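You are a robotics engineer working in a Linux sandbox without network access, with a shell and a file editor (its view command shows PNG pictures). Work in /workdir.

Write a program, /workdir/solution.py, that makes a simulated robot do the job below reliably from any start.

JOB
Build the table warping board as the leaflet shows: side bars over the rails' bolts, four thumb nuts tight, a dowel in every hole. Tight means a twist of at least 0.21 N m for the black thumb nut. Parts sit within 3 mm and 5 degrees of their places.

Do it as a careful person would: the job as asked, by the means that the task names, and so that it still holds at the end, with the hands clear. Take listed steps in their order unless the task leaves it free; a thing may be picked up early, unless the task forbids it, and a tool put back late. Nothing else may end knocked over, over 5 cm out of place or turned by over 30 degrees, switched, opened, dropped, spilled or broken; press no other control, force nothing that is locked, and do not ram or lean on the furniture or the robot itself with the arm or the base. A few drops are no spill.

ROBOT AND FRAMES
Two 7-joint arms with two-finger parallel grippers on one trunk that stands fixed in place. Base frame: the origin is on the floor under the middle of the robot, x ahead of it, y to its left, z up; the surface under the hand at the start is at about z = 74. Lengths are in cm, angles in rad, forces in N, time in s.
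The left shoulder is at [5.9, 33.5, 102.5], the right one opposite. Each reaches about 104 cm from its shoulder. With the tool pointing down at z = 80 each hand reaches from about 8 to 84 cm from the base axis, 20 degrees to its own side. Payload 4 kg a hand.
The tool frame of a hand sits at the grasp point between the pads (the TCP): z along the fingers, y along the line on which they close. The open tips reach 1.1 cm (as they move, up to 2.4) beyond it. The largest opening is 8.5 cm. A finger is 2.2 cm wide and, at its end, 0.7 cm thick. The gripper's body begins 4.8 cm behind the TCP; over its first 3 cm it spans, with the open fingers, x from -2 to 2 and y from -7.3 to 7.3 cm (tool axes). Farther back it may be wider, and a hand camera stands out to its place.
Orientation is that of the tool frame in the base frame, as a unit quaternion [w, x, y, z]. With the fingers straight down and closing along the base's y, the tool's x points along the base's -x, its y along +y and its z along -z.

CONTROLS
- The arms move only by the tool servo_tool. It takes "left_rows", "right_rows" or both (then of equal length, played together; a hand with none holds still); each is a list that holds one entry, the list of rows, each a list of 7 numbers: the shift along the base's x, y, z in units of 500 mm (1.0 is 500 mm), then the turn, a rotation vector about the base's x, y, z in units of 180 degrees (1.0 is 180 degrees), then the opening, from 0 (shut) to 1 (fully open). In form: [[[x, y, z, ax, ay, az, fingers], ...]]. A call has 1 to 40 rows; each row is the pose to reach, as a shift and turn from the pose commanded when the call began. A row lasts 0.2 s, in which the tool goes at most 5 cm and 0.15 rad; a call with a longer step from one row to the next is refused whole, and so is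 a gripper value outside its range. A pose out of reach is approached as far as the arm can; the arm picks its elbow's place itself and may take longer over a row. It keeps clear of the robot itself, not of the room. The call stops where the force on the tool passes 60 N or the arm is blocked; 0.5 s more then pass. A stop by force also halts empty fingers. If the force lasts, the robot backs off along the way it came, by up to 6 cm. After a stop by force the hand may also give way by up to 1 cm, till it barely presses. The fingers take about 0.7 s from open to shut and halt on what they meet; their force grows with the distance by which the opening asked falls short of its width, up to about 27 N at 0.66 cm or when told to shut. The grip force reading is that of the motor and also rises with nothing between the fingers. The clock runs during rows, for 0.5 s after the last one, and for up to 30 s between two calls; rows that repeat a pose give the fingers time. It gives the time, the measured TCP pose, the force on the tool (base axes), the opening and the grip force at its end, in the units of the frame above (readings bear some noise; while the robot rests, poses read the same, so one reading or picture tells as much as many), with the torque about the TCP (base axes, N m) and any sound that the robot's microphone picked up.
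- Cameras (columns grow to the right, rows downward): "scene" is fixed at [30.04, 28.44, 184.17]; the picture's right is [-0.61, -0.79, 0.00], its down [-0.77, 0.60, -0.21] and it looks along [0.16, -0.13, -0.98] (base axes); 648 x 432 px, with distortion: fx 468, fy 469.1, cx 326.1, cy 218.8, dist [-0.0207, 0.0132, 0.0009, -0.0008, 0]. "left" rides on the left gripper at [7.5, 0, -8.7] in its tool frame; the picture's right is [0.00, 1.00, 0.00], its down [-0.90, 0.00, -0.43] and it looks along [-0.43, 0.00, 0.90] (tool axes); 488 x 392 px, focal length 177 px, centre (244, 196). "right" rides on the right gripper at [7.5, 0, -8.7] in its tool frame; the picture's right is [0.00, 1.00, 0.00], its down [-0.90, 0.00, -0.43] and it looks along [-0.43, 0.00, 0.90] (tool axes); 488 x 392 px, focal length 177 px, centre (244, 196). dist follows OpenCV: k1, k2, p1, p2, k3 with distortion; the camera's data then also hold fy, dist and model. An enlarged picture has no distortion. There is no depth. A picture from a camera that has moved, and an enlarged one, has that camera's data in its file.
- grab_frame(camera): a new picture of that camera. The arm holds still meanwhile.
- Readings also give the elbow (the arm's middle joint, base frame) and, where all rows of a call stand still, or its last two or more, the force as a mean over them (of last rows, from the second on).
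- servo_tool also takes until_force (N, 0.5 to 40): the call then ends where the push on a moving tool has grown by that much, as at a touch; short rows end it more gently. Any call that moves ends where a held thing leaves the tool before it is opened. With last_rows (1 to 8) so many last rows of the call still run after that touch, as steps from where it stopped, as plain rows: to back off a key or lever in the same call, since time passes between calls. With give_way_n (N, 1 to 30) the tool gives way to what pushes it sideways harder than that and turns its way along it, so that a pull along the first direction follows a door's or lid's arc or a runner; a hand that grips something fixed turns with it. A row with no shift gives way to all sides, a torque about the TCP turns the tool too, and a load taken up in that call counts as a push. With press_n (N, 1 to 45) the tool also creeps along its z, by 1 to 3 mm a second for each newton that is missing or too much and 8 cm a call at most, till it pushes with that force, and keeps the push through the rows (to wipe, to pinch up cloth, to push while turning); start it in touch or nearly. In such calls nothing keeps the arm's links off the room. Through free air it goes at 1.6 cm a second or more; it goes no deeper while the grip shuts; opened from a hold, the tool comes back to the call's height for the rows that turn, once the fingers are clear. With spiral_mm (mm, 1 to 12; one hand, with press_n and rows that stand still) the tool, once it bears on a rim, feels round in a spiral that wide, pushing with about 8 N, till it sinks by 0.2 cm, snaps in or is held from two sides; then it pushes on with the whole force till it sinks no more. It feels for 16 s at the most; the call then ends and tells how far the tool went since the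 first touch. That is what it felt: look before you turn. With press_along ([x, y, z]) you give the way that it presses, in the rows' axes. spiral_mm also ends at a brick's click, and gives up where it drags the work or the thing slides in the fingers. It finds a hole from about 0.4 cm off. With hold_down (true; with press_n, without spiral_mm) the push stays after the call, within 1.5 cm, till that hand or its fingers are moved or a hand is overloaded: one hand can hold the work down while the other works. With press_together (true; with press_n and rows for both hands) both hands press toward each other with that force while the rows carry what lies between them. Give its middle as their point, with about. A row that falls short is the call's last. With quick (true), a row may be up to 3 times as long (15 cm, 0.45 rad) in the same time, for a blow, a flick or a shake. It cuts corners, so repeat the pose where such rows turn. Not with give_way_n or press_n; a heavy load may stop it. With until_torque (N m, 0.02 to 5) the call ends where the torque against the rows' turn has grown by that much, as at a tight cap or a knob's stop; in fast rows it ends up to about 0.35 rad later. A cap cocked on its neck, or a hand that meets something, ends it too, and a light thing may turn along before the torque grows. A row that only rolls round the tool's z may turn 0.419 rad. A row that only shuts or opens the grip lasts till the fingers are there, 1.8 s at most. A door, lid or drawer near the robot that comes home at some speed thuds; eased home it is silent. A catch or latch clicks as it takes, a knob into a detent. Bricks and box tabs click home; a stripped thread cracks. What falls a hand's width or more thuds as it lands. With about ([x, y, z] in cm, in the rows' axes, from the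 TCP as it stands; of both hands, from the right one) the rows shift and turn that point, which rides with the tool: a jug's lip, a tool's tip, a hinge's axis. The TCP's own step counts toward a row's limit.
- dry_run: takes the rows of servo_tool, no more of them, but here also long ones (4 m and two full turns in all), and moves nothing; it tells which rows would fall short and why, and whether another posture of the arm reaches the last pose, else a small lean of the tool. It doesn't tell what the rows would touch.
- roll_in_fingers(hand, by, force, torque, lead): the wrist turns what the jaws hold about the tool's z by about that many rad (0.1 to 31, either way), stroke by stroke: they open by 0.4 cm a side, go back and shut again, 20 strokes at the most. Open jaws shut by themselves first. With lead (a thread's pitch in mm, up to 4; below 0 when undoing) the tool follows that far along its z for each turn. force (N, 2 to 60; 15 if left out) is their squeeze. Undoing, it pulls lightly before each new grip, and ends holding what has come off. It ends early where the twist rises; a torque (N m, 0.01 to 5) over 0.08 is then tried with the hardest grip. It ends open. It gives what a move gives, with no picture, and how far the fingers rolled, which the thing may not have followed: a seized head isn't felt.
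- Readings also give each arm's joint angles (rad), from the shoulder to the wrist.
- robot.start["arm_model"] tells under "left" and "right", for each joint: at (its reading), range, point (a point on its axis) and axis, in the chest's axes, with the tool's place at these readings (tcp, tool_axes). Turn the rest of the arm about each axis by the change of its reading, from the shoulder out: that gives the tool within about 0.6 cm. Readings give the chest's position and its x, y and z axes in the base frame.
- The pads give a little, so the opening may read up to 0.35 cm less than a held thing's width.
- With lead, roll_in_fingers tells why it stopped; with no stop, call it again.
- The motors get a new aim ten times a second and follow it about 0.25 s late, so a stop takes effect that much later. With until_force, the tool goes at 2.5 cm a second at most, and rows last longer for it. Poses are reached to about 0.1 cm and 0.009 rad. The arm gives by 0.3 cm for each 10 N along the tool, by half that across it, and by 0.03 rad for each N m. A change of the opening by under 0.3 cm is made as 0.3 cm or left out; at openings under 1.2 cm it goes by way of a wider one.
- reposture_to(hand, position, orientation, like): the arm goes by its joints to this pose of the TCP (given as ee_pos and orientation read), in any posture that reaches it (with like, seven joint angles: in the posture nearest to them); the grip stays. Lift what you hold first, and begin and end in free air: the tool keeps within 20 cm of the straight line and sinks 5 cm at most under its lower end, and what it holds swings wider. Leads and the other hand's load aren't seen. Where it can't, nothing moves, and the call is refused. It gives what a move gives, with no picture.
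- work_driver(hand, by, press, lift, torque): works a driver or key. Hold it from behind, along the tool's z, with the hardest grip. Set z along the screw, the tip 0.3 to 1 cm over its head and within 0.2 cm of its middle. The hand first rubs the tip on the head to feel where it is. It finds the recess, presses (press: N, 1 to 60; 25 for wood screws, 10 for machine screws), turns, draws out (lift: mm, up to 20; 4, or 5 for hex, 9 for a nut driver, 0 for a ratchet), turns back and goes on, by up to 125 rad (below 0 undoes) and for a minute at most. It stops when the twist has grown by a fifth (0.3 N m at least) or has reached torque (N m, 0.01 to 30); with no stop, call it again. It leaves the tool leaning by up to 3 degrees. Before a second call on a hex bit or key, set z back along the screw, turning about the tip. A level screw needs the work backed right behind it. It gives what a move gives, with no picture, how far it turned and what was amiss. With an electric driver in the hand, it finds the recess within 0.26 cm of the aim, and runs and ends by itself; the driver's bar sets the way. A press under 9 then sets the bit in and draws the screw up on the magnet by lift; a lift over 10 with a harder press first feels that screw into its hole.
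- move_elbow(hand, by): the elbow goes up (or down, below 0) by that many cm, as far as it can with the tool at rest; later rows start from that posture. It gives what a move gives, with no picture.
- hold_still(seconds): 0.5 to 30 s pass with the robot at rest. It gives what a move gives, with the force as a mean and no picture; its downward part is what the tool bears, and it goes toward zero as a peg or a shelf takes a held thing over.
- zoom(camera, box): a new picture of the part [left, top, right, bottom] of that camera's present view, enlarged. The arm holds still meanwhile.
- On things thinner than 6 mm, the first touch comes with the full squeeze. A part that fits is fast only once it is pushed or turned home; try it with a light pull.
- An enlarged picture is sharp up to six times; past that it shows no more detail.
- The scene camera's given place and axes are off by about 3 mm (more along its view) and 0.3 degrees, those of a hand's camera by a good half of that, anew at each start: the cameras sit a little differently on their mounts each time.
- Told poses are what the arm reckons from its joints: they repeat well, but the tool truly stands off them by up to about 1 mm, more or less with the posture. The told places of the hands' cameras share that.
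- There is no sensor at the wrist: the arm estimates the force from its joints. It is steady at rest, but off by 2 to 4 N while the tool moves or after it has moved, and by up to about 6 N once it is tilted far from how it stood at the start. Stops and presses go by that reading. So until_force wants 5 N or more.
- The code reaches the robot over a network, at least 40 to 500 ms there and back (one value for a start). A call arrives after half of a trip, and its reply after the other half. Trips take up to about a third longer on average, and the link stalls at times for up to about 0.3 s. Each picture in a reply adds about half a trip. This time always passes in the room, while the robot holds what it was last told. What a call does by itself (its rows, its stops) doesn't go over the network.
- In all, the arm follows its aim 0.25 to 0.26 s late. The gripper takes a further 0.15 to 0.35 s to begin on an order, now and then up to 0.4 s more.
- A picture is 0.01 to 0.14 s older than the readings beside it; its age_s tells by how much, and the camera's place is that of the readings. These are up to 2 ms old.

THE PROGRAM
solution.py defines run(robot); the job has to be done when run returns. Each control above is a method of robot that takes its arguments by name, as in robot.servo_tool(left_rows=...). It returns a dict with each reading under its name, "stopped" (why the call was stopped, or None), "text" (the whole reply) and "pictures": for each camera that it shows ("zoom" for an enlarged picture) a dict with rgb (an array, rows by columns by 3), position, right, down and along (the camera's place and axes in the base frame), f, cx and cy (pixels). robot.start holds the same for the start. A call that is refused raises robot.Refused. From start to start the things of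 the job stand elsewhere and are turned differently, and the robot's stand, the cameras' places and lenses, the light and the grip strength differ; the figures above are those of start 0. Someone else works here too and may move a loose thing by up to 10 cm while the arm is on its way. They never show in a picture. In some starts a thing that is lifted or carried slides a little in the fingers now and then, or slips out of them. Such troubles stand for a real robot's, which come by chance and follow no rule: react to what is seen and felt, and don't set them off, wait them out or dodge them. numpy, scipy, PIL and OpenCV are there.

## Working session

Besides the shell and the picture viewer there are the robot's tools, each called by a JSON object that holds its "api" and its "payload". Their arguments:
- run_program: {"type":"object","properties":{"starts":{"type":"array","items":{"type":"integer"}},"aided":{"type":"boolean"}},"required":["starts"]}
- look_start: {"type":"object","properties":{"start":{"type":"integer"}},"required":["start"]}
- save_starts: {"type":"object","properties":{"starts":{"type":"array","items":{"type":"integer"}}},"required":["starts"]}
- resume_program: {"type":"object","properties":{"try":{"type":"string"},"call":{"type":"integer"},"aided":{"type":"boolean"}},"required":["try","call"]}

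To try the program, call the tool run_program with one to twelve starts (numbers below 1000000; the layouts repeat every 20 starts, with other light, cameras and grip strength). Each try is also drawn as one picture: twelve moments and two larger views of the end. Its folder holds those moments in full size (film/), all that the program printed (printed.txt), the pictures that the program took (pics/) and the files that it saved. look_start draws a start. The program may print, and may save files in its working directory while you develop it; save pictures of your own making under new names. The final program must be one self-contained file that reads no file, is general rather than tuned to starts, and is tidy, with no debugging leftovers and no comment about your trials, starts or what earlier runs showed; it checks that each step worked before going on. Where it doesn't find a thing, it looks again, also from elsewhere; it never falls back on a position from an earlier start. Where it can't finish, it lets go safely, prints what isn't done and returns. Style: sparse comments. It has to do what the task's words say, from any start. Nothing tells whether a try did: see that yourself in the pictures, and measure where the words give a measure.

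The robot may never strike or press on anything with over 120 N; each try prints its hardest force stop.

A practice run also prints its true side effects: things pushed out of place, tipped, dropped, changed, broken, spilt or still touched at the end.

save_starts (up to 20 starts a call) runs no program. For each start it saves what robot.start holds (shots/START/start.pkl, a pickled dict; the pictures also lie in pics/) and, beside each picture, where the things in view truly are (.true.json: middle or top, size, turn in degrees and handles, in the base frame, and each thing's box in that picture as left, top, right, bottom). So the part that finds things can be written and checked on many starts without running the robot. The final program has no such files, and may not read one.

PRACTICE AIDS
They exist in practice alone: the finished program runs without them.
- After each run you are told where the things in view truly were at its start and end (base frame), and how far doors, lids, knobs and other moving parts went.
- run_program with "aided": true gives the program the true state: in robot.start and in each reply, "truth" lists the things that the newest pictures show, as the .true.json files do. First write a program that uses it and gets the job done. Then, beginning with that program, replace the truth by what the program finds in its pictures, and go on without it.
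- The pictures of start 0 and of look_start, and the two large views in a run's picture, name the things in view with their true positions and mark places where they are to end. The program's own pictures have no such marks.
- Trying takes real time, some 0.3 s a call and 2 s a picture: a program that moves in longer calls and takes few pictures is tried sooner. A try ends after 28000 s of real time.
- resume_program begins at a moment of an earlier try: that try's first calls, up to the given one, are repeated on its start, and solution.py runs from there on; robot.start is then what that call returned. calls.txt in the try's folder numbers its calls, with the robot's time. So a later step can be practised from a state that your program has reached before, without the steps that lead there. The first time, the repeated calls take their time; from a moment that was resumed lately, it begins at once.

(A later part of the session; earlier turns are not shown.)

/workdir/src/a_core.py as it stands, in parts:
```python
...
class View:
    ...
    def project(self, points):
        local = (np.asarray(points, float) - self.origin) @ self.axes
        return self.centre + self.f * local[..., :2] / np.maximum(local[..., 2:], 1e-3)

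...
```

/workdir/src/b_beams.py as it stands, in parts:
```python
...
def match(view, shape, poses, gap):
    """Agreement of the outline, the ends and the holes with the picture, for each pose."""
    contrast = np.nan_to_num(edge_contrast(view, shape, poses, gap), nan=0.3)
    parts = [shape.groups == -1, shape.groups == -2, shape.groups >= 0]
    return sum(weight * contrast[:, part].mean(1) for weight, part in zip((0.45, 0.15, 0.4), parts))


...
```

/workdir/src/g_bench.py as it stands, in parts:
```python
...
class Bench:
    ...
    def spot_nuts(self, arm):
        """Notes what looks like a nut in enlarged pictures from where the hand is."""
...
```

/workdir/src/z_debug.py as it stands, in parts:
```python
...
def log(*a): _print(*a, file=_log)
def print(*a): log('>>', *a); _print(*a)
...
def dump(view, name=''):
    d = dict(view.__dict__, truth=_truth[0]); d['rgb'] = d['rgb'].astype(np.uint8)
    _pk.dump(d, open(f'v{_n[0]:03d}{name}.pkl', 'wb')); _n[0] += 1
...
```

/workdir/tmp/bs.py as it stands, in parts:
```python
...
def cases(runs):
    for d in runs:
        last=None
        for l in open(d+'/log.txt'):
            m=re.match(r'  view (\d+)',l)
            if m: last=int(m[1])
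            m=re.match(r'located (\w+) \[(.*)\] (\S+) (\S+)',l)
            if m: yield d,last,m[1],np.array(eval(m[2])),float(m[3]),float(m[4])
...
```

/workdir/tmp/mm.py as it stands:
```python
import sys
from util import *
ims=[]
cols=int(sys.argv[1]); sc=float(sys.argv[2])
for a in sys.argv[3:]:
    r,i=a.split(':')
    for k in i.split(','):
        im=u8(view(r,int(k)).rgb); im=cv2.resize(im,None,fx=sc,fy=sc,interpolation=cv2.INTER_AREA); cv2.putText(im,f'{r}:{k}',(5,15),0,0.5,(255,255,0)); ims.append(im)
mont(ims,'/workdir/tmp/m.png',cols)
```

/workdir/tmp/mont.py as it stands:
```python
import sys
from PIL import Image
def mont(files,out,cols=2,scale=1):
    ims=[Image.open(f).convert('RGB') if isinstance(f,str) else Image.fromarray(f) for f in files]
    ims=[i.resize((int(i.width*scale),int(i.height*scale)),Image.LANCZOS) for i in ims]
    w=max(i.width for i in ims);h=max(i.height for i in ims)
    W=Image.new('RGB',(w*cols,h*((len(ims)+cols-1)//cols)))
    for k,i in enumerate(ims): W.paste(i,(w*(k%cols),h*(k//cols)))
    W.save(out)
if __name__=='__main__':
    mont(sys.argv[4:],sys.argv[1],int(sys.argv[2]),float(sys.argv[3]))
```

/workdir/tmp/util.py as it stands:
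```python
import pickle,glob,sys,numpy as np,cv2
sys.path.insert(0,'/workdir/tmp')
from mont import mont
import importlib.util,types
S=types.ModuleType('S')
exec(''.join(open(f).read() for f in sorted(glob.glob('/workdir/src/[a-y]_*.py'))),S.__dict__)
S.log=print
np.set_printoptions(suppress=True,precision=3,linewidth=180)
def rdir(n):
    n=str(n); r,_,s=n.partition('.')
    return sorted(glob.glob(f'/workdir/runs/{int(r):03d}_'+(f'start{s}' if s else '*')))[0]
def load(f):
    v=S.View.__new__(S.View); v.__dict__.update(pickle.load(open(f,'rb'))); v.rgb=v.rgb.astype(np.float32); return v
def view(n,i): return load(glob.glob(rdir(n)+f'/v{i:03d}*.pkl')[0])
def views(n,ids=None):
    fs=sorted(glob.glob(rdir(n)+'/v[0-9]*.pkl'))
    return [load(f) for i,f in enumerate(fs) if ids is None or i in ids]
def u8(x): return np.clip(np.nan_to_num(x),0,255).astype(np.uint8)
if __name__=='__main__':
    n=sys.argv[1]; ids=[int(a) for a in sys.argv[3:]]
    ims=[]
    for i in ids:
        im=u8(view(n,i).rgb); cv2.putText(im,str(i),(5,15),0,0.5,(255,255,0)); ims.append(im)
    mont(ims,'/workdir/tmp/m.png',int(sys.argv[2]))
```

{"api": "run_program", "payload": {"starts": [3,13,18,6,1,2,9,10], "aided": true}}

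```text
start 3: the program ran to its end; ended at 3519 s after 773 calls; force stops 0; side effects: none; picture: runs/034_start3/film.png
truly, at the start (base frame, cm): head rail middle [57.4, 15.7, 75.7], turned -108.0 degrees; foot rail middle [46.7, 40.6, 76.3], turned 3.0 degrees; side bar middle [46.3, 47.6, 75.8], turned -87.0 degrees; side bar middle [47.0, 56.8, 75.8], turned -77.0 degrees; birch dowel middle [44.6, -10.0, 80.3], turned -90.0 degrees; birch dowel middle [44.6, -14.5, 80.3], turned -90.0 degrees; birch dowel middle [44.6, -19.0, 80.3], turned -90.0 degrees; birch dowel middle [44.6, -23.5, 80.3], turned -90.0 degrees; birch dowel middle [49.1, -10.0, 80.3], turned -90.0 degrees; birch dowel middle [49.1, -14.5, 80.3], turned -90.0 degrees; birch dowel middle [49.1, -19.0, 80.3], turned -90.0 degrees; birch dowel middle [49.1, -23.5, 80.3], turned -90.0 degrees; birch dowel middle [53.6, -10.0, 80.3], turned -90.0 degrees; birch dowel middle [53.6, -14.5, 80.3], turned -90.0 degrees; birch dowel middle [53.6, -19.0, 80.3], turned -90.0 degrees; birch dowel middle [53.6, -23.5, 80.3], turned -90.0 degrees
truly, at the end (base frame, cm): head rail middle [57.6, 16.9, 75.7], turned -89.0 degrees; foot rail middle [33.6, 16.2, 75.7], turned -89.0 degrees; side bar middle [45.9, 0.6, 75.2], turned -88.0 degrees; side bar middle [45.3, 32.5, 75.2], turned -89.0 degrees; birch dowel middle [44.6, -10.0, 80.3], turned -90.0 degrees; birch dowel middle [44.6, -14.5, 80.3], turned -90.0 degrees; birch dowel middle [44.6, -19.0, 80.3], turned -90.0 degrees; birch dowel middle [44.6, -23.5, 80.3], turned -90.0 degrees; birch dowel middle [49.1, -10.0, 80.3], turned -90.0 degrees; birch dowel middle [49.1, -14.5, 80.3], turned -90.0 degrees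; birch dowel middle [49.1, -19.0, 80.3], turned -90.0 degrees; birch dowel middle [49.1, -23.5, 80.3], turned -90.0 degrees; birch dowel middle [53.6, -10.0, 80.3], turned -90.0 degrees; birch dowel middle [53.6, -14.5, 80.3], turned -90.0 degrees; birch dowel middle [53.6, -19.0, 80.3], turned -90.0 degrees; birch dowel middle [53.6, -23.5, 80.3], turned -90.0 degrees
Not done a thumb nut does not come tight

start 13: the program ran to its end; ended at 1365 s after 556 calls; force stops 0; side effects: none; picture: runs/034_start13/film.png
truly, at the start (base frame, cm): head rail middle [50.5, 11.8, 75.7], turned -91.0 degrees; foot rail middle [45.0, 42.8, 76.3], turned -4.0 degrees; side bar middle [45.6, 49.8, 75.8], turned -94.0 degrees; side bar middle [46.1, 56.7, 75.8], turned -94.0 degrees; birch dowel middle [39.5, -10.7, 80.3], turned -90.0 degrees; birch dowel middle [39.5, -15.2, 80.3], turned -90.0 degrees; birch dowel middle [39.5, -19.7, 80.3], turned -90.0 degrees; birch dowel middle [39.5, -24.2, 80.3], turned -90.0 degrees; birch dowel middle [44.0, -10.7, 80.3], turned -90.0 degrees; birch dowel middle [44.0, -15.2, 80.3], turned -90.0 degrees; birch dowel middle [44.0, -19.7, 80.3], turned -90.0 degrees; birch dowel middle [44.0, -24.2, 80.3], turned -90.0 degrees; birch dowel middle [48.5, -10.7, 80.3], turned -90.0 degrees; birch dowel middle [48.5, -15.2, 80.3], turned -90.0 degrees; birch dowel middle [48.5, -19.7, 80.3], turned -90.0 degrees; birch dowel middle [48.5, -24.2, 80.3], turned -90.0 degrees
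truly, at the end (base frame, cm): head rail middle [49.7, 14.8, 75.7], turned -90.0 degrees; foot rail middle [25.8, 14.7, 75.7], turned -90.0 degrees; side bar middle [37.8, -1.2, 75.2], turned -90.0 degrees; side bar middle [37.8, 30.7, 75.2], turned -90.0 degrees; birch dowel middle [39.5, -10.7, 80.3], turned -90.0 degrees; birch dowel middle [39.5, -15.2, 80.3], turned -90.0 degrees; birch dowel middle [39.5, -19.7, 80.3], turned -90.0 degrees; birch dowel middle [39.5, -24.2, 80.3], turned -90.0 degrees; birch dowel middle [44.0, -10.7, 80.3], turned -90.0 degrees; birch dowel middle [44.0, -15.2, 80.3], turned -90.0 degrees; birch dowel middle [44.0, -19.7, 80.3], turned -90.0 degrees; birch dowel middle [44.0, -24.2, 80.3], turned -90.0 degrees; birch dowel middle [48.5, -10.7, 80.3], turned -90.0 degrees; birch dowel middle [48.5, -15.2, 80.3], turned -90.0 degrees; birch dowel middle [48.5, -19.7, 80.3], turned -90.0 degrees; birch dowel middle [48.5, -24.2, 80.3], turned -90.0 degrees
Not done a thumb nut does not come tight

start 18: the program ran to its end; ended at 2357 s after 484 calls; force stops 0; side effects: none; picture: runs/034_start18/film.png
truly, at the start (base frame, cm): head rail middle [60.0, 27.5, 75.7], turned -83.0 degrees; foot rail middle [57.0, 53.5, 76.3], turned 2.0 degrees; side bar middle [56.7, 60.5, 75.8], turned -88.0 degrees; side bar middle [56.5, 67.5, 75.8], turned -88.0 degrees; birch dowel middle [51.2, -0.9, 80.3], turned -89.0 degrees; birch dowel middle [51.2, -5.4, 80.3], turned -89.0 degrees; birch dowel middle [51.2, -9.9, 80.3], turned -89.0 degrees; birch dowel middle [51.3, -14.4, 80.3], turned -89.0 degrees; birch dowel middle [55.7, -0.9, 80.3], turned -89.0 degrees; birch dowel middle [55.7, -5.4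, 80.3], turned -89.0 degrees; birch dowel middle [55.7, -9.9, 80.3], turned -89.0 degrees; birch dowel middle [55.8, -14.4, 80.3], turned -89.0 degrees; birch dowel middle [60.2, -0.9, 80.3], turned -89.0 degrees; birch dowel middle [60.2, -5.4, 80.3], turned -89.0 degrees; birch dowel middle [60.2, -9.9, 80.3], turned -89.0 degrees; birch dowel middle [60.3, -14.4, 80.3], turned -89.0 degrees
truly, at the end (base frame, cm): head rail middle [60.2, 28.1, 75.7], turned -82.0 degrees; foot rail middle [36.5, 24.4, 75.7], turned -83.0 degrees; side bar middle [50.5, 10.4, 75.2], turned -81.0 degrees; side bar middle [46.2, 42.2, 75.2], turned -81.0 degrees; birch dowel middle [51.2, -0.9, 80.3], turned -89.0 degrees; birch dowel middle [51.2, -5.4, 80.3], turned -89.0 degrees; birch dowel middle [51.2, -9.9, 80.3], turned -89.0 degrees; birch dowel middle [51.3, -14.4, 80.3], turned -89.0 degrees; birch dowel middle [55.7, -0.9, 80.3], turned -89.0 degrees; birch dowel middle [55.7, -5.4, 80.3], turned -89.0 degrees; birch dowel middle [55.7, -9.9, 80.3], turned -89.0 degrees; birch dowel middle [55.8, -14.4, 80.3], turned -89.0 degrees; birch dowel middle [60.2, -0.9, 80.3], turned -89.0 degrees; birch dowel middle [60.2, -5.4, 80.3], turned -89.0 degrees; birch dowel middle [60.2, -9.9, 80.3], turned -89.0 degrees; birch dowel middle [60.3, -14.4, 80.3], turned -89.0 degrees
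Not done a thumb nut does not come tight

start 6: the program ran to its end; ended at 1403 s after 446 calls; force stops 0; side effects: none; picture: runs/034_start6/film.png
truly, at the start (base frame, cm): head rail middle [54.9, 7.1, 75.7], turned -84.0 degrees; foot rail middle [45.8, 36.0, 76.3], turned 2.0 degrees; side bar middle [45.5, 43.1, 75.8], turned -88.0 degrees; side bar middle [45.3, 50.1, 75.8], turned -88.0 degrees; birch dowel middle [44.5, -15.7, 80.3], turned -90.0 degrees; birch dowel middle [44.5, -20.2, 80.3], turned -90.0 degrees; birch dowel middle [44.5, -24.7, 80.3], turned -90.0 degrees; birch dowel middle [44.5, -29.2, 80.3], turned -90.0 degrees; birch dowel middle [49.0, -15.7, 80.3], turned -90.0 degrees; birch dowel middle [49.0, -20.2, 80.3], turned -90.0 degrees; birch dowel middle [49.0, -24.7, 80.3], turned -90.0 degrees; birch dowel middle [49.0, -29.2, 80.3], turned -90.0 degrees; birch dowel middle [53.5, -15.7, 80.3], turned -90.0 degrees; birch dowel middle [53.5, -20.2, 80.3], turned -90.0 degrees; birch dowel middle [53.5, -24.7, 80.3], turned -90.0 degrees; birch dowel middle [53.5, -29.2, 80.3], turned -90.0 degrees
truly, at the end (base frame, cm): head rail middle [53.9, 8.8, 75.7], turned -91.0 degrees; foot rail middle [29.9, 8.9, 75.7], turned -91.0 degrees; side bar middle [41.7, -7.1, 75.2], turned -90.0 degrees; side bar middle [42.1, 24.8, 75.2], turned -90.0 degrees; birch dowel middle [44.5, -15.7, 80.3], turned -90.0 degrees; birch dowel middle [44.5, -20.2, 80.3], turned -90.0 degrees; birch dowel middle [44.5, -24.7, 80.3], turned -90.0 degrees; birch dowel middle [44.5, -29.2, 80.3], turned -90.0 degrees; birch dowel middle [49.0, -15.7, 80.3], turned -90.0 degrees; birch dowel middle [49.0, -20.2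, 80.3], turned -90.0 degrees; birch dowel middle [49.0, -24.7, 80.3], turned -90.0 degrees; birch dowel middle [49.0, -29.2, 80.3], turned -90.0 degrees; birch dowel middle [53.5, -15.7, 80.3], turned -90.0 degrees; birch dowel middle [53.5, -20.2, 80.3], turned -90.0 degrees; birch dowel middle [53.5, -24.7, 80.3], turned -90.0 degrees; birch dowel middle [53.5, -29.2, 80.3], turned -90.0 degrees
nuts done

start 1: the program ran to its end; ended at 1022 s after 452 calls; force stops 0; side effects: none; picture: runs/034_start1/film.png
truly, at the start (base frame, cm): head rail middle [49.5, 9.5, 75.7], turned -102.0 degrees; foot rail middle [40.9, 36.2, 76.3], turned 3.0 degrees; side bar middle [40.6, 43.2, 75.8], turned -87.0 degrees; side bar middle [46.4, 51.6, 75.8], turned 84.0 degrees; birch dowel middle [39.5, -15.7, 80.3], turned -90.0 degrees; birch dowel middle [39.5, -20.2, 80.3], turned -90.0 degrees; birch dowel middle [39.5, -24.7, 80.3], turned -90.0 degrees; birch dowel middle [39.5, -29.2, 80.3], turned -90.0 degrees; birch dowel middle [44.0, -15.7, 80.3], turned -90.0 degrees; birch dowel middle [44.0, -20.2, 80.3], turned -90.0 degrees; birch dowel middle [44.0, -24.7, 80.3], turned -90.0 degrees; birch dowel middle [44.0, -29.2, 80.3], turned -90.0 degrees; birch dowel middle [48.5, -15.7, 80.3], turned -90.0 degrees; birch dowel middle [48.5, -20.2, 80.3], turned -90.0 degrees; birch dowel middle [48.5, -24.7, 80.3], turned -90.0 degrees; birch dowel middle [48.5, -29.2, 80.3], turned -90.0 degrees
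truly, at the end (base frame, cm): head rail middle [49.5, 10.2, 75.7], turned -91.0 degrees; foot rail middle [25.6, 10.4, 75.7], turned -91.0 degrees; side bar middle [37.3, -5.8, 75.2], turned -90.0 degrees; side bar middle [37.8, 26.3, 75.2], turned 89.0 degrees; birch dowel middle [39.5, -15.7, 80.3], turned -90.0 degrees; birch dowel middle [39.5, -20.2, 80.3], turned -90.0 degrees; birch dowel middle [39.5, -24.7, 80.3], turned -90.0 degrees; birch dowel middle [39.5, -29.2, 80.3], turned -90.0 degrees; birch dowel middle [44.0, -15.7, 80.3], turned -90.0 degrees; birch dowel middle [44.0, -20.2, 80.3], turned -90.0 degrees; birch dowel middle [44.0, -24.7, 80.3], turned -90.0 degrees; birch dowel middle [44.0, -29.2, 80.3], turned -90.0 degrees; birch dowel middle [48.5, -15.7, 80.3], turned -90.0 degrees; birch dowel middle [48.5, -20.2, 80.3], turned -90.0 degrees; birch dowel middle [48.5, -24.7, 80.3], turned -90.0 degrees; birch dowel middle [48.5, -29.2, 80.3], turned -90.0 degrees
Not done something is in the way at the thumb nut

start 2: the program ran to its end; ended at 1812 s after 575 calls; force stops 0; side effects: none; picture: runs/034_start2/film.png
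truly, at the start (base frame, cm): head rail middle [49.5, 16.9, 75.7], turned -94.0 degrees; foot rail middle [40.3, 45.5, 76.3], turned 8.0 degrees; side bar middle [39.3, 52.5, 75.8], turned -82.0 degrees; side bar middle [38.4, 59.4, 75.8], turned -82.0 degrees; birch dowel middle [39.5, -5.7, 80.3], turned -90.0 degrees; birch dowel middle [39.5, -10.2, 80.3], turned -90.0 degrees; birch dowel middle [39.5, -14.7, 80.3], turned -90.0 degrees; birch dowel middle [39.5, -19.2, 80.3], turned -90.0 degrees; birch dowel middle [44.0, -5.7, 80.3], turned -90.0 degrees; birch dowel middle [44.0, -10.2, 80.3], turned -90.0 degrees; birch dowel middle [44.0, -14.7, 80.3], turned -90.0 degrees; birch dowel middle [44.0, -19.2, 80.3], turned -90.0 degrees; birch dowel middle [48.5, -5.7, 80.3], turned -90.0 degrees; birch dowel middle [48.5, -10.2, 80.3], turned -90.0 degrees; birch dowel middle [48.5, -14.7, 80.3], turned -90.0 degrees; birch dowel middle [48.5, -19.2, 80.3], turned -90.0 degrees
truly, at the end (base frame, cm): head rail middle [55.2, 20.2, 75.7], turned -91.0 degrees; foot rail middle [31.2, 20.4, 75.7], turned -91.0 degrees; side bar middle [43.0, 4.3, 75.2], turned -90.0 degrees; side bar middle [43.4, 36.3, 75.2], turned -91.0 degrees; birch dowel middle [39.5, -5.7, 80.3], turned -90.0 degrees; birch dowel middle [39.5, -10.2, 80.3], turned -90.0 degrees; birch dowel middle [39.5, -14.7, 80.3], turned -90.0 degrees; birch dowel middle [39.5, -19.2, 80.3], turned -90.0 degrees; birch dowel middle [44.0, -5.7, 80.3], turned -90.0 degrees; birch dowel middle [44.0, -10.2, 80.3], turned -90.0 degrees; birch dowel middle [44.0, -14.7, 80.3], turned -90.0 degrees; birch dowel middle [44.0, -19.2, 80.3], turned -90.0 degrees; birch dowel middle [48.5, -5.7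, 80.3], turned -90.0 degrees; birch dowel middle [48.5, -10.2, 80.3], turned -90.0 degrees; birch dowel middle [48.5, -14.7, 80.3], turned -90.0 degrees; birch dowel middle [48.5, -19.2, 80.3], turned -90.0 degrees
Not done a thumb nut does not come tight

start 9: the program ran to its end; ended at 681 s after 408 calls; force stops 0; side effects: none; picture: runs/034_start9/film.png
truly, at the start (base frame, cm): head rail middle [59.5, 11.0, 75.7], turned -115.0 degrees; foot rail middle [48.0, 41.3, 76.3], turned -3.0 degrees; side bar middle [48.3, 48.3, 75.8], turned -93.0 degrees; side bar middle [48.7, 55.3, 75.8], turned -93.0 degrees; birch dowel middle [49.5, -10.7, 80.3], turned -90.0 degrees; birch dowel middle [49.5, -15.2, 80.3], turned -90.0 degrees; birch dowel middle [49.5, -19.7, 80.3], turned -90.0 degrees; birch dowel middle [49.5, -24.2, 80.3], turned -90.0 degrees; birch dowel middle [54.0, -10.7, 80.3], turned -90.0 degrees; birch dowel middle [54.0, -15.2, 80.3], turned -90.0 degrees; birch dowel middle [54.0, -19.7, 80.3], turned -90.0 degrees; birch dowel middle [54.0, -24.2, 80.3], turned -90.0 degrees; birch dowel middle [58.5, -10.7, 80.3], turned -90.0 degrees; birch dowel middle [58.5, -15.2, 80.3], turned -90.0 degrees; birch dowel middle [58.5, -19.7, 80.3], turned -90.0 degrees; birch dowel middle [58.5, -24.2, 80.3], turned -90.0 degrees
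truly, at the end (base frame, cm): head rail middle [58.5, 14.1, 75.7], turned -90.0 degrees; foot rail middle [34.5, 14.3, 75.7], turned -90.0 degrees; side bar middle [46.4, -1.8, 75.2], turned -90.0 degrees; side bar middle [46.6, 30.1, 75.2], turned -90.0 degrees; birch dowel middle [49.4, -10.5, 80.3], turned -89.0 degrees; birch dowel middle [49.4, -15.0, 80.3], turned -89.0 degrees; birch dowel middle [49.5, -19.6, 80.3], turned -89.0 degrees; birch dowel middle [49.5, -24.1, 80.3], turned -89.0 degrees; birch dowel middle [53.9, -10.5, 80.3], turned -89.0 degrees; birch dowel middle [53.9, -15.0, 80.3], turned -89.0 degrees; birch dowel middle [54.0, -19.5, 80.3], turned -89.0 degrees; birch dowel middle [54.0, -24.0, 80.3], turned -89.0 degrees; birch dowel middle [58.4, -10.4, 80.3], turned -88.0 degrees; birch dowel middle [58.4, -14.9, 80.3], turned -89.0 degrees; birch dowel middle [58.5, -19.4, 80.3], turned -89.0 degrees; birch dowel middle [58.5, -23.9, 80.3], turned -89.0 degrees
Not done the thumb nut has moved

start 10: the program ran to its end; ended at 2909 s after 505 calls; force stops 0; side effects: none; picture: runs/034_start10/film.png
truly, at the start (base frame, cm): head rail middle [50.3, 15.7, 75.7], turned -86.0 degrees; foot rail middle [42.2, 42.0, 76.3], turned 5.0 degrees; side bar middle [41.5, 49.0, 75.8], turned -85.0 degrees; side bar middle [40.1, 59.0, 75.8], turned 89.0 degrees; birch dowel middle [39.5, -10.7, 80.3], turned -90.0 degrees; birch dowel middle [39.5, -15.2, 80.3], turned -90.0 degrees; birch dowel middle [39.5, -19.7, 80.3], turned -90.0 degrees; birch dowel middle [39.5, -24.2, 80.3], turned -90.0 degrees; birch dowel middle [44.0, -10.7, 80.3], turned -90.0 degrees; birch dowel middle [44.0, -15.2, 80.3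], turned -90.0 degrees; birch dowel middle [44.0, -19.7, 80.3], turned -90.0 degrees; birch dowel middle [44.0, -24.2, 80.3], turned -90.0 degrees; birch dowel middle [48.5, -10.7, 80.3], turned -90.0 degrees; birch dowel middle [48.5, -15.2, 80.3], turned -90.0 degrees; birch dowel middle [48.5, -19.7, 80.3], turned -90.0 degrees; birch dowel middle [48.5, -24.2, 80.3], turned -90.0 degrees
truly, at the end (base frame, cm): head rail middle [50.5, 16.0, 75.7], turned -86.0 degrees; foot rail middle [26.5, 14.2, 75.7], turned -86.0 degrees; side bar middle [39.7, -0.8, 75.2], turned -86.0 degrees; side bar middle [37.3, 31.1, 75.2], turned 94.0 degrees; birch dowel middle [39.5, -10.7, 80.3], turned -90.0 degrees; birch dowel middle [39.5, -15.2, 80.3], turned -90.0 degrees; birch dowel middle [39.5, -19.7, 80.3], turned -90.0 degrees; birch dowel middle [39.5, -24.2, 80.3], turned -90.0 degrees; birch dowel middle [44.0, -10.7, 80.3], turned -90.0 degrees; birch dowel middle [44.0, -15.2, 80.3], turned -90.0 degrees; birch dowel middle [44.0, -19.7, 80.3], turned -90.0 degrees; birch dowel middle [44.0, -24.2, 80.3], turned -90.0 degrees; birch dowel middle [48.5, -10.7, 80.3], turned -90.0 degrees; birch dowel middle [48.5, -15.2, 80.3], turned -90.0 degrees; birch dowel middle [48.5, -19.7, 80.3], turned -90.0 degrees; birch dowel middle [48.5, -24.2, 80.3], turned -90.0 degrees
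Not done a thumb nut does not come tight
```

```bash
cd /workdir; for s in 3 13 18 6 1 2 9 10; do echo "== $s"; C=44 ./ev 034_start$s; done; ./lg 034_start10 | grep -v '^carry\|^settled\|^follow\|^frame\|^STATE' | sed -n '/DROP nut/,$p' | cut -c1-110 | uniq -w 6 -c | head -70
```

```text
== 3
DROP head 1 5;!the load is not in the fingers;DROP foot 23 38;!the load is not in the fingers;DROP right 7 29;!the load is not in the fingers;DROP right 5 22;!the load is not in the fingers;spiral -0.014968101369717601;spiral 0.025818287471565782;DROP nut 4 22;!the load is not in the fingers;DROP nut 2 10;!the load is not in the fingers;DROP nut 12 15;!the load is not in the fingers;DROP nut 8 26;!the load is not in the fingers;!the left hand did not get where it s;!a thumb nut does not come tight;!the left hand did not get where it s;2 !a thumb nut does not come tight;!the left hand did not get where it s;!a thumb nut does not come tight;>> Not done a thumb nut does not come tight;
== 13
DROP head 1 3;!the load is not in the fingers;DROP foot 24 41;!the load is not in the fingers;DROP foot 1 19;!the load is not in the fingers;DROP right 29 34;!the load is not in the fingers;DROP nut 9 20;!the load is not in the fingers;DROP nut 8 10;!the load is not in the fingers;plan right 4.2 [23.82 -1.76 79.49] [207.8   ;DROP nut 10 13;!the load is not in the fingers;!the thumb nut has moved;DROP nut 7 12;!the load is not in the fingers;DROP nut 3 6;!the load is not in the fingers;DROP nut 2 4;!the load is not in the fingers;!the thumb nut does not go over its b;spiral [ 0.56 -0.04 -0.55];unwound [-0.02  0.06  0.    1.56 -0.    1.52;!a thumb nut does not come tight;>> Not done a thumb nut does not come tight;
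== 18
DROP foot 11 42;!the load is not in the fingers;DROP foot 21 34;!the load is not in the fingers;DROP foot 6 8;!the load is not in the fingers;spiral 0.05086939792973055;DROP nut 10 14;!the load is not in the fingers;DROP nut 1 10;!the load is not in the fingers;3 !the left hand did not get where it s;unwound [ 0.01  0.06  0.03  1.56 -0.    1.52;!a thumb nut does not come tight;!the left hand did not get where it s;!a thumb nut does not come tight;>> Not done a thumb nut does not come tight;
== 6
DROP head 1 3;!the load is not in the fingers;DROP right 18 31;!the load is not in the fingers;DROP right 6 14;!the load is not in the fingers;DROP right 3 6;!the load is not in the fingers;DROP nut 10 14;!the load is not in the fingers;>> nuts done;
== 1
DROP head 1 4;!the load is not in the fingers;spiral -0.07647206883684987;DROP left 1 22;!the load is not in the fingers;!the thumb nut has moved;DROP nut 5 17;!the load is not in the fingers;DROP nut 1 10;!the load is not in the fingers;5 !something is in the way at the thumb;>> Not done something is in the way at the t;
== 2
DROP right 15 31;!the load is not in the fingers;spiral -0.002633330803462286;!the thumb nut has moved;DROP nut 18 26;!the load is not in the fingers;DROP nut 19 30;!the load is not in the fingers;DROP nut 6 10;!the load is not in the fingers;unwound [-0.04  0.07 -0.03  1.55  0.    1.53;!the thumb nut is not on its bolt;DROP nut 3 5;!the load is not in the fingers;2 !a thumb nut does not come tight;>> Not done a thumb nut does not come tight;
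== 9
DROP foot 13 39;!the load is not in the fingers;DROP right 19 30;!the load is not in the fingers;DROP right 5 13;!the load is not in the fingers;spiral -0.04862813457343407;DROP left 7 18;!the load is not in the fingers;spiral -0.033134087807169976;DROP nut 5 19;!the load is not in the fingers;DROP nut 5 12;!the load is not in the fingers;DROP nut 9 15;!the load is not in the fingers;!the thumb nut has moved;!something is in the way at the thumb;3 !the thumb nut has moved;>> Not done the thumb nut has moved;
== 10
DROP foot 21 40;!the load is not in the fingers;spiral -0.0015082454419967917;DROP nut 1 17;!the load is not in the fingers;2 !a thumb nut does not come tight;!the left hand did not get where it s;4 !a thumb nut does not come tight;>> Not done a thumb nut does not come tight;
      1 FORCED DROP nut 1 17
      1 TROUBLE the load is not in the fingers
      1 nut? [ 34.08 -29.52  75.8 ] 2.0455089
      1 nut 1 [ 33.98 -29.79  75.25] 1.0
      1 nut 2 [ 33.95 -29.78  75.19] 0.025 0.82
      1 plan right 4.2 [ 33.95 -29.78  76.85] [255.   0.   0.] 0 216.32503337667706 None
      1 nut 3 [ 0.03 -0.01 -0.03] 0.85
      1 in hand [-0.04 -0.   -0.01] 0.006 0.82 [-1.6  -1.16  3.71]
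      1 bolt [0.07 0.09 0.  ] 0.91
      1 nut down -0.8837801059540253
      1 in hand [-0.51 -0.    0.18] 0.473 0.93 [0.33 0.26 1.69]
      1 nut 1 [51.   -0.26 77.57] 0.8
      1 nut 2 [51.01 -0.26 77.54] 0.032 0.81
      1 on bolt [0.01 0.02 1.14]
     14 rolled 5.096 5.1 0 0 [-0.04 -0.12  0.09]
      1 nut 1 [50.76 -0.1  77.54] 0.84
      1 nut 2 [50.75 -0.09 77.51] 0.018 0.77
      1 on bolt [-0.26  0.18  1.11]
      1 TROUBLE a thumb nut does not come tight
      1 nut? [50.9  -0.28 75.8 ] 2.386545
      1 nut 1 [50.73 -0.14 77.51] 0.88
      1 nut 2 [50.72 -0.12 77.51] 0.013 0.8
      1 on bolt [-0.09  0.06  1.11]
     14 rolled 5.096 5.1 0 0 [-0.06  0.03  0.03]
      1 nut 1 [50.79  0.04 77.52] 0.88
      1 nut 2 [50.77  0.06 77.46] 0.019 0.76
      1 on bolt [-0.03  0.24  1.06]
      1 TROUBLE a thumb nut does not come tight
      1 nut 1 [50.8   0.05 77.53] 0.87
      1 nut 2 [50.78  0.05 77.5 ] 0.012 0.78
      1 on bolt [0.03 0.13 1.1 ]
     13 rolled 5.096 5.1 0 0 [ 0.07 -0.03 -0.01]
      1 TROUBLE the left hand did not get where it should (out of reach)
      1 nut? [47.76 -2.13 75.8 ] 0.8032768
      1 nut 1 [50.88  0.22 77.56] 0.9
      1 nut 2 [50.87  0.21 77.56] 0.004 0.8
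      1 on bolt [0.05 0.01 1.16]
     14 rolled 5.096 5.1 0 0 [-0.08 -0.14 -0.07]
      1 nut 1 [51.04 -0.05 77.58] 0.88
      1 nut 2 [51.03 -0.04 77.53] 0.011 0.82
      1 on bolt [ 0.21 -0.24  1.13]
      1 TROUBLE a thumb nut does not come tight
      1 nut 1 [51.04 -0.06 77.54] 0.87
      1 nut 2 [51.03 -0.06 77.53] 0.006 0.82
      1 on bolt [-0.09 -0.05  1.13]
     14 rolled 5.096 5.1 0 0 [ 0.01  0.06 -0.03]
      1 nut 1 [51.24 -0.15 77.55] 0.9
      1 nut 2 [51.21 -0.14 77.53] 0.016 0.79
      1 on bolt [ 0.1  -0.13  1.13]
      1 TROUBLE a thumb nut does not come tight
      1 nut 1 [51.23 -0.18 77.52] 0.87
      1 nut 2 [51.22 -0.16 77.51] 0.017 0.79
      1 on bolt [ 0.02 -0.07  1.11]
     14 rolled 5.096 5.1 0 0 [-0.03  0.02  0.12]
      1 nut 1 [51.56 -0.03 77.55] 0.9
      1 nut 2 [51.54 -0.01 77.51] 0.005 0.83
      1 on bolt [0.34 0.08 1.11]
      1 TROUBLE a thumb nut does not come tight
      1 nut 1 [51.6  -0.05 77.57] 0.86
      1 nut 2 [51.56 -0.03 77.51] 0.007 0.83
      1 on bolt [ 0.02 -0.05  1.11]
     14 rolled 5.096 5.1 0 0 [0.09 0.05 0.04]
      1 nut 1 [51.67 -0.06 77.52] 0.88
      1 nut 2 [51.68 -0.06 77.56] 0.005 0.81
      1 on bolt [ 0.14 -0.08  1.16]
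      1 TROUBLE a thumb nut does not come tight
      1 >> Not done a thumb nut does not come tight
```

```bash
cd /workdir; grep -B1 -E '^(nut [123]|in hand|plan)' runs/034_start10/log.txt | grep -v '^--' | cut -c1-80 | head -36; for s in 1 9; do echo == $s;  grep -B1 -E '^(nut [123]|TROUBLE|plan)' runs/034_start$s/log.txt | grep -v '^--' | grep -v '^  \[' | cut -c1-90 | tail -n 24; done
```

```text
  view 48 call 149
nut 1 [ 34.33 -29.79  75.68] 1.0
  view 49 call 151
nut 2 [ 34.29 -29.78  75.57] 0.033 0.96
  view 50 call 152
plan right 4.2 [ 34.29 -29.78  76.83] [255.   0.   0.] 0 216.29279641513702 None
  view 51 call 154
nut 3 [ 0.04  0.01 -0.03] 0.9494949494949495
  view 57 call 173
nut 1 [ 33.98 -29.79  75.25] 1.0
  view 58 call 175
nut 2 [ 33.95 -29.78  75.19] 0.025 0.82
  view 59 call 176
plan right 4.2 [ 33.95 -29.78  76.85] [255.   0.   0.] 0 216.32503337667706 None
  view 60 call 178
nut 3 [ 0.03 -0.01 -0.03] 0.85
  view 61 call 185
in hand [-0.04 -0.   -0.01] 0.006 0.82 [-1.6  -1.16  3.71]
  view 62 call 188
in hand [-0.51 -0.    0.18] 0.473 0.93 [0.33 0.26 1.69]
  view 63 call 192
nut 1 [51.   -0.26 77.57] 0.8
  view 64 call 194
nut 2 [51.01 -0.26 77.54] 0.032 0.81
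  view 65 call 227
nut 1 [50.76 -0.1  77.54] 0.84
  view 66 call 229
nut 2 [50.75 -0.09 77.51] 0.018 0.77
  view 72 call 240
nut 1 [50.73 -0.14 77.51] 0.88
  view 73 call 242
nut 2 [50.72 -0.12 77.51] 0.013 0.8
  view 74 call 275
nut 1 [50.79  0.04 77.52] 0.88
  view 75 call 277
nut 2 [50.77  0.06 77.46] 0.019 0.76
== 1
nut 2 [ 23.6  -19.13  75.73] 0.11 0.9
  view 123 call 399
plan left 4.2 [ 23.49 -19.21  76.98] [103.95  -2.38  -5.83] 0 116.10616549568488 None
  view 124 call 401
nut 3 [-0.12 -0.08 -0.11] 0.9393939393939394
TROUBLE something is in the way at the thumb nut
  view 130 call 418
nut 1 [ 23.57 -19.14  75.86] 0.87
  view 131 call 420
nut 2 [ 23.59 -19.14  75.61] 0.127 0.88
  view 132 call 421
plan left 4.2 [ 23.43 -19.16  76.86] [104.94   0.95  -7.21] 0 116.09817068048643 None
  view 133 call 423
nut 3 [-0.07 -0.08 -0.03] 0.9292929292929293
TROUBLE something is in the way at the thumb nut
  view 139 call 440
nut 1 [ 23.58 -19.18  75.91] 0.87
  view 140 call 442
nut 2 [ 23.57 -19.13  75.61] 0.128 0.88
  view 141 call 443
plan left 4.2 [ 23.41 -19.12  76.86] [89.99  0.1  -7.33] 0 116.05326480675424 None
  view 142 call 445
nut 3 [-0.09 -0.04 -0.06] 0.9595959595959596
TROUBLE something is in the way at the thumb nut
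== 9
nut 2 [58.17 -5.64 75.27] 0.023 0.81
  view 118 call 370
plan right 4.2 [58.17 -5.64 76.53] [270.   0.   0.] 0 210.81604810272367 None
  view 119 call 372
nut 3 [-0.03  0.09 -0.03] 0.58
TROUBLE the thumb nut has moved
  view 125 call 384
nut 1 [58.19 -5.62 75.36] 1.0
  view 126 call 386
nut 2 [58.18 -5.65 75.32] 0.015 0.81
  view 127 call 387
plan right 4.2 [58.18 -5.65 76.58] [270.   0.   0.] 0 210.78279492966908 None
  view 128 call 389
nut 3 [-0.04  0.08 -0.05] 0.58
TROUBLE the thumb nut has moved
  view 134 call 401
nut 1 [58.19 -5.65 75.35] 1.0
  view 135 call 403
nut 2 [58.16 -5.63 75.29] 0.02 0.8
  view 136 call 404
plan right 4.2 [58.16 -5.63 76.55] [270.   0.   0.] 0 210.8171596989701 None
  view 137 call 406
nut 3 [-0.    0.08 -0.03] 0.58
TROUBLE the thumb nut has moved
```

```bash
cd /workdir/tmp; python3 mm.py 4 0.6 34.10:48,49,57,58,60,61,62,64 34.1:139,140,141,142 34.9:134,135,136,137
```

```text
(no output)
```

View /workdir/tmp/m.png

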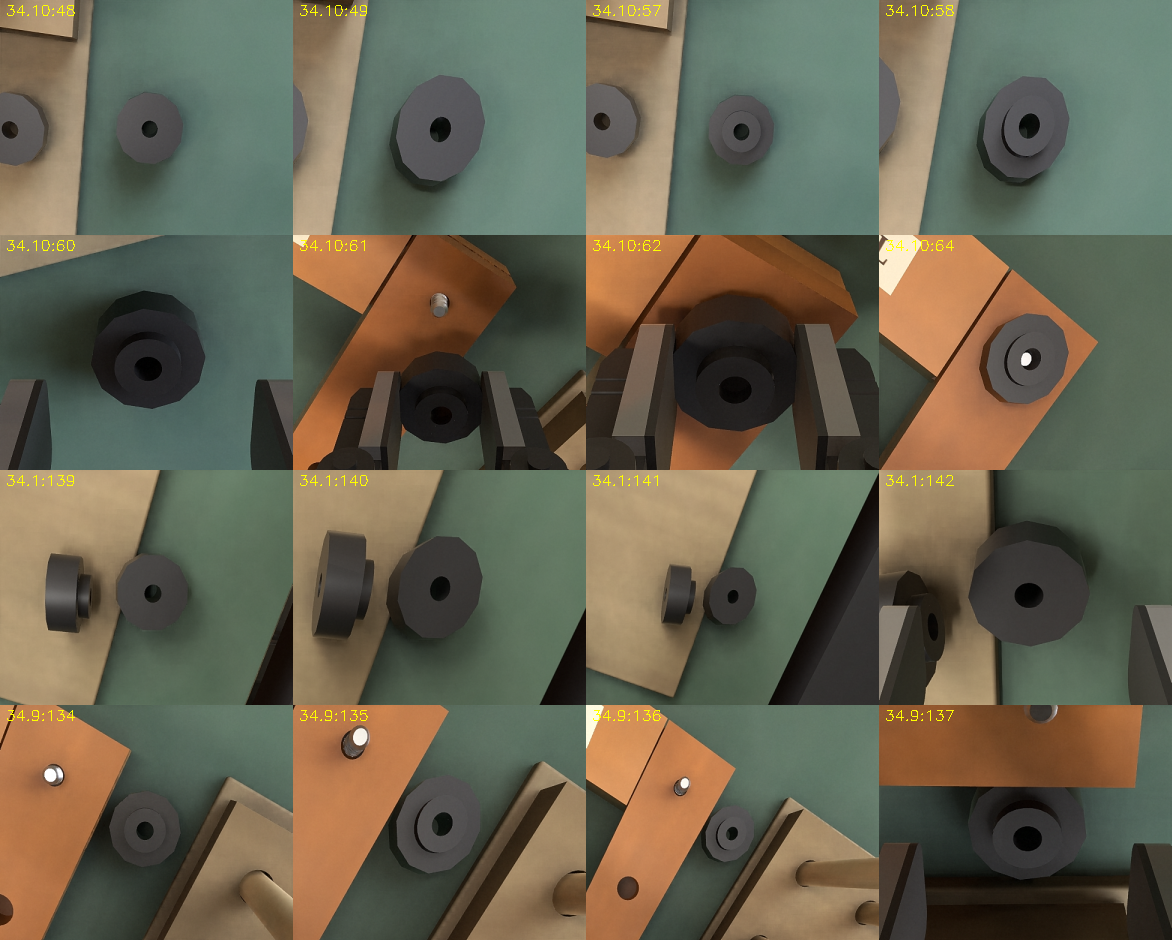

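```bash
cd /workdir; f=runs/034_start10/log.txt; n=$(grep -n 'did not get where' $f | head -1 | cut -d: -f1); sed -n "$((n-6)),$((n))p" $f | cut -c1-330; f=runs/034_start18/log.txt; n=$(grep -n 'did not get where' $f | head -1 | cut -d: -f1); sed -n "$((n-6)),$((n))p" $f | cut -c1-330; echo; for r in runs/02[4-9]* runs/03[0-2]*; do python3 - $r <<'E'
import sys,re,os
f=sys.argv[1]+'/log.txt'
if os.path.exists(f):
    ph='beam'; out=[]; forced=False
    for l in open(f):
        if l.startswith('plan '): ph='nut'
        if l.startswith('DOWEL') or l.startswith('in rack'): ph='dowel'
        if 'FORCED' in l: forced=True
        if 'left the tool' in l and l.startswith('  ['): out.append(ph+('*' if forced else ''))
        if l.startswith('TROUBLE'): forced=False
    print(sys.argv[1][5:],*out,end='; ')
E
done
```

```text
  [1382] l [50.91  0.24 78.84] [99.7  0.1 -0.7] F [0.  0.2 0.5] M [-0.42, -0.16, -0.1] w 4.2 j [ 0.5  0.9 -0.3  1.4  0.3  0.9  0.6] fingers rolled: 5.096 strokes: 3
rolled 5.096 61.2 0 4 [ 0.13  0.19 -0.02]
  [1386] l [51.1   0.22 78.67] [212.    0.3   0.3] F [5.5 4.6 8.4] M [-0.18, 0.17, -0.02] w 4.23 j [ 0.8  0.9  0.2  1.4 -0.2  0.9 -1. ]
  [1407] l [50.99  0.22 78.83] [99.8  0.2 -0.8] F [1.  0.9 1.2] M [-0.15, 0.01, 0.08] w 3.93 j [ 0.5  0.9 -0.3  1.4  0.3  0.9  0.6] fingers rolled: 5.096 strokes: 3
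rolled 5.096 66.3 0 5 [ 0.21  0.17 -0.03]
  [1411] l [51.14  0.21 78.65] [212.    0.3   0.1] F [2.4 3.7 8.4] M [-0.01, -0.06, -0.01] w 4.29 j [ 0.8  0.9  0.2  1.4 -0.2  0.9 -1. ]
TROUBLE the left hand did not get where it should (out of reach)
  [626] l [61.8  11.72 78.78] [115.    0.   -0.4] F [1.6 1.4 3. ] M [-0.09, 0.29, -0.2] w 4.04 j [ 0.3  0.9 -0.2  1.2  0.2  1.   0.6] fingers rolled: 5.096 strokes: 3
rolled 5.096 40.8 0 0 [0.03 0.22 0.04]
  [630] l [61.88 11.64 78.66] [227.5   0.1   0.2] F [-0.2  2.8 12.4] M [0.04, 0.33, -0.01] w 3.76 j [ 0.5  0.9  0.3  1.2 -0.3  1.  -1. ]
  [652] l [61.8  11.63 78.8 ] [115.   0.   0.] F [ 3.2  1.8 -0.4] M [-0.19, 0.44, -0.07] w 4.2 j [ 0.3  0.9 -0.2  1.2  0.2  1.   0.6] fingers rolled: 5.096 strokes: 3
rolled 5.096 45.9 0 1 [0.03 0.13 0.06]
  [655] l [62.02 11.72 78.6 ] [227.6   0.1   0. ] F [ 3.1  1.5 10.1] M [0.23, 0.26, -0.16] w 4.24 j [ 0.5  0.9  0.3  1.2 -0.3  1.  -1. ]
TROUBLE the left hand did not get where it should (out of reach)

024_start0; 024_start19 beam; 024_start5; 024_start7 beam; 025_start19; 026_start0; 026_start13 dowel dowel; 026_start19; 026_start7; 027_start1; 027_start10; 027_start2 beam beam beam; 027_start3; 027_start4; 027_start6; 027_start8; 027_start9; 028_start11; 028_start12; 028_start15 beam; 028_start16 nut; 029_start11; 029_start12; 029_start15; 029_start16; 030_start16; 031_start14 beam dowel*; 031_start16; 031_start17 beam; 031_start8; 032_start0 dowel; 032_start17 dowel* dowel dowel dowel; 032_start4 dowel*; 032_start7; 
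```

```bash
cd /workdir/tmp; cat > nm.py <<'E'
import re,sys
from util import *
def nutcases(d):
    vs=[]
    for l in open(d+'/log.txt'):
        m=re.match(r'  view (\d+)',l)
        if m: vs.append(int(m[1]))
        m=re.match(r'nut 2 \[(.*)\] (\S+) (\S+)',l)
        if m: yield vs[-2],vs[-1],np.array([float(x) for x in m[1].split()]),float(m[2]),float(m[3])
if __name__=='__main__':
    ims=[]; rec=[]
    for s in (3,13,18,6,1,2,9,10):
        seen=[]
        for a,b,p,t,sh in nutcases(rdir(f'34.{s}')):
            if any(np.linalg.norm(p-q)<0.5 for q in seen): continue
            seen.append(p)
            v=view(f'34.{s}',b); c=v.project(p); r=2.6*v.f/np.linalg.norm(v.origin-p)
            M=np.array([[64/r,0,64-c[0]*64/r],[0,64/r,64-c[1]*64/r]]); im=u8(255*(cv2.warpAffine(v.rgb,M,(128,128))/255)**0.7)
            cv2.putText(im,f'{len(rec)}: {s}.{b}',(2,10),0,0.38,(255,255,0)); cv2.putText(im,f'{p[2]:.1f} {t:.1f} {sh:.2f}',(2,124),0,0.38,(255,255,0)); ims.append(im); rec.append((f'34.{s}',a,b,p))
    mont(ims,'m.png',11); pickle.dump(rec,open('nutrec.pkl','wb')); print(len(rec))
E
python3 nm.py
```

```text
78
```

View /workdir/tmp/m.png

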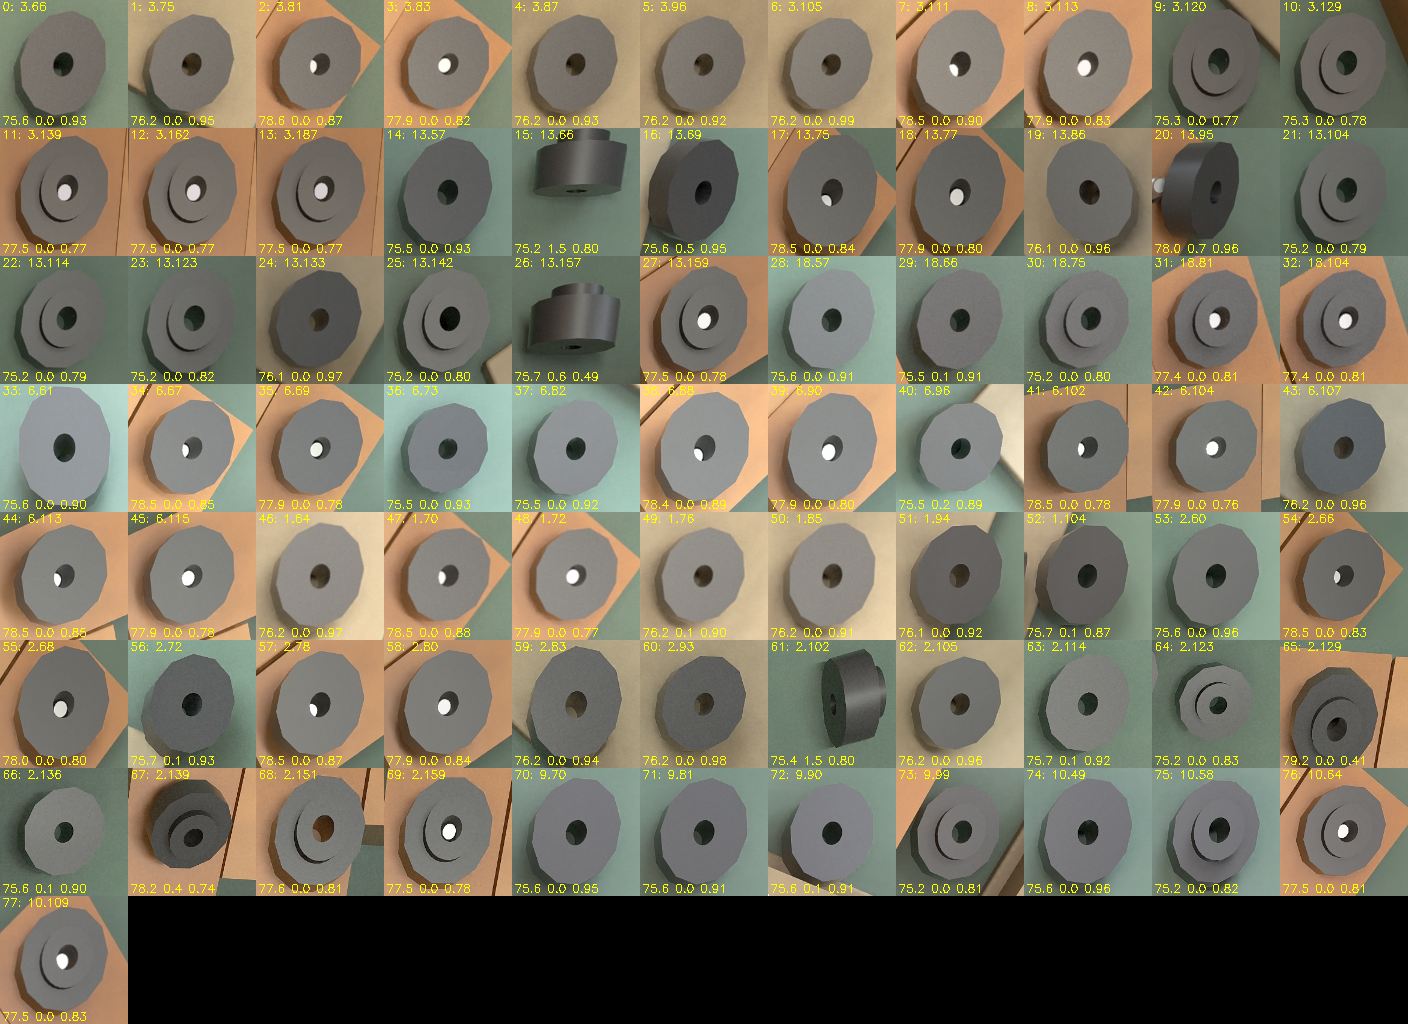

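```bash
cd /workdir
cat runs/0{28,29,30,31,32,34}_*/log.txt | grep '^on bolt' | tr -d '[]' | awk '{printf "%.1f\n",$5}' | sort -n | uniq -c | tr '\n' ';'; echo
cd tmp; cat > n2.py <<'E'
from util import *
S.log=lambda *a:None
for r,ids,p in (('34.1',range(134,142),(24.5,-16.1,75.9)),('34.13',range(61,67),None),('34.13',range(152,158),None),('34.2',range(97,103),None)):
    for i in ids:
        v=view(r,i); pts,sc=S.spot_nuts(v,75.8)
        print(r,i,round(v.f),[(q[:2].round(1).tolist(),round(float(s),2)) for q,s in zip(pts,sc)][:6])
E
python3 n2.py
```

```text
      7 1.0;     27 1.1;      4 1.2;      1 1.3;     37 1.4;     33 1.5;     16 1.6;      4 1.7;      4 1.8;     11 1.9;     32 2.0;     32 2.1;      6 2.2;
34.1 134 516 []
34.1 135 517 [([49.7, -5.1], 2.28)]
34.1 136 729 [([23.6, -19.0], 1.91)]
34.1 137 730 [([23.8, -19.1], 1.91), ([32.6, -13.5], 1.5)]
34.1 138 350 [([49.7, -6.7], 2.14), ([32.5, -13.5], 1.12)]
34.1 139 972 [([23.4, -19.0], 1.72)]
34.1 140 1062 [([23.6, -19.1], 1.77)]
34.1 141 594 [([23.7, -19.0], 1.79)]
34.13 61 519 [([55.7, -17.9], 1.21)]
34.13 62 730 [([55.6, -17.8], 1.23)]
34.13 63 731 []
34.13 64 351 [([26.9, -9.7], 1.35)]
34.13 65 968 [([55.7, -18.0], 1.21)]
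34.13 66 1064 [([55.6, -18.1], 0.96)]
34.13 152 517 [([49.8, -1.5], 2.24)]
34.13 153 730 [([25.0, -1.2], 2.07)]
34.13 154 729 [([25.0, -1.1], 2.11), ([31.8, 3.5], 0.93)]
34.13 155 352 [([49.8, -2.6], 2.2), ([24.8, -2.0], 1.75), ([31.6, 3.4], 0.97)]
34.13 156 937 [([31.6, 3.4], 0.98)]
34.13 157 1062 []
34.2 97 517 []
34.2 98 728 [([47.0, 25.6], 1.18)]
34.2 99 730 [([47.0, 25.6], 1.22)]
34.2 100 350 [([29.9, 3.1], 2.27), ([55.5, 2.9], 2.32), ([46.9, 25.7], 0.96)]
34.2 101 940 [([46.9, 25.6], 1.21)]
34.2 102 1062 []
```

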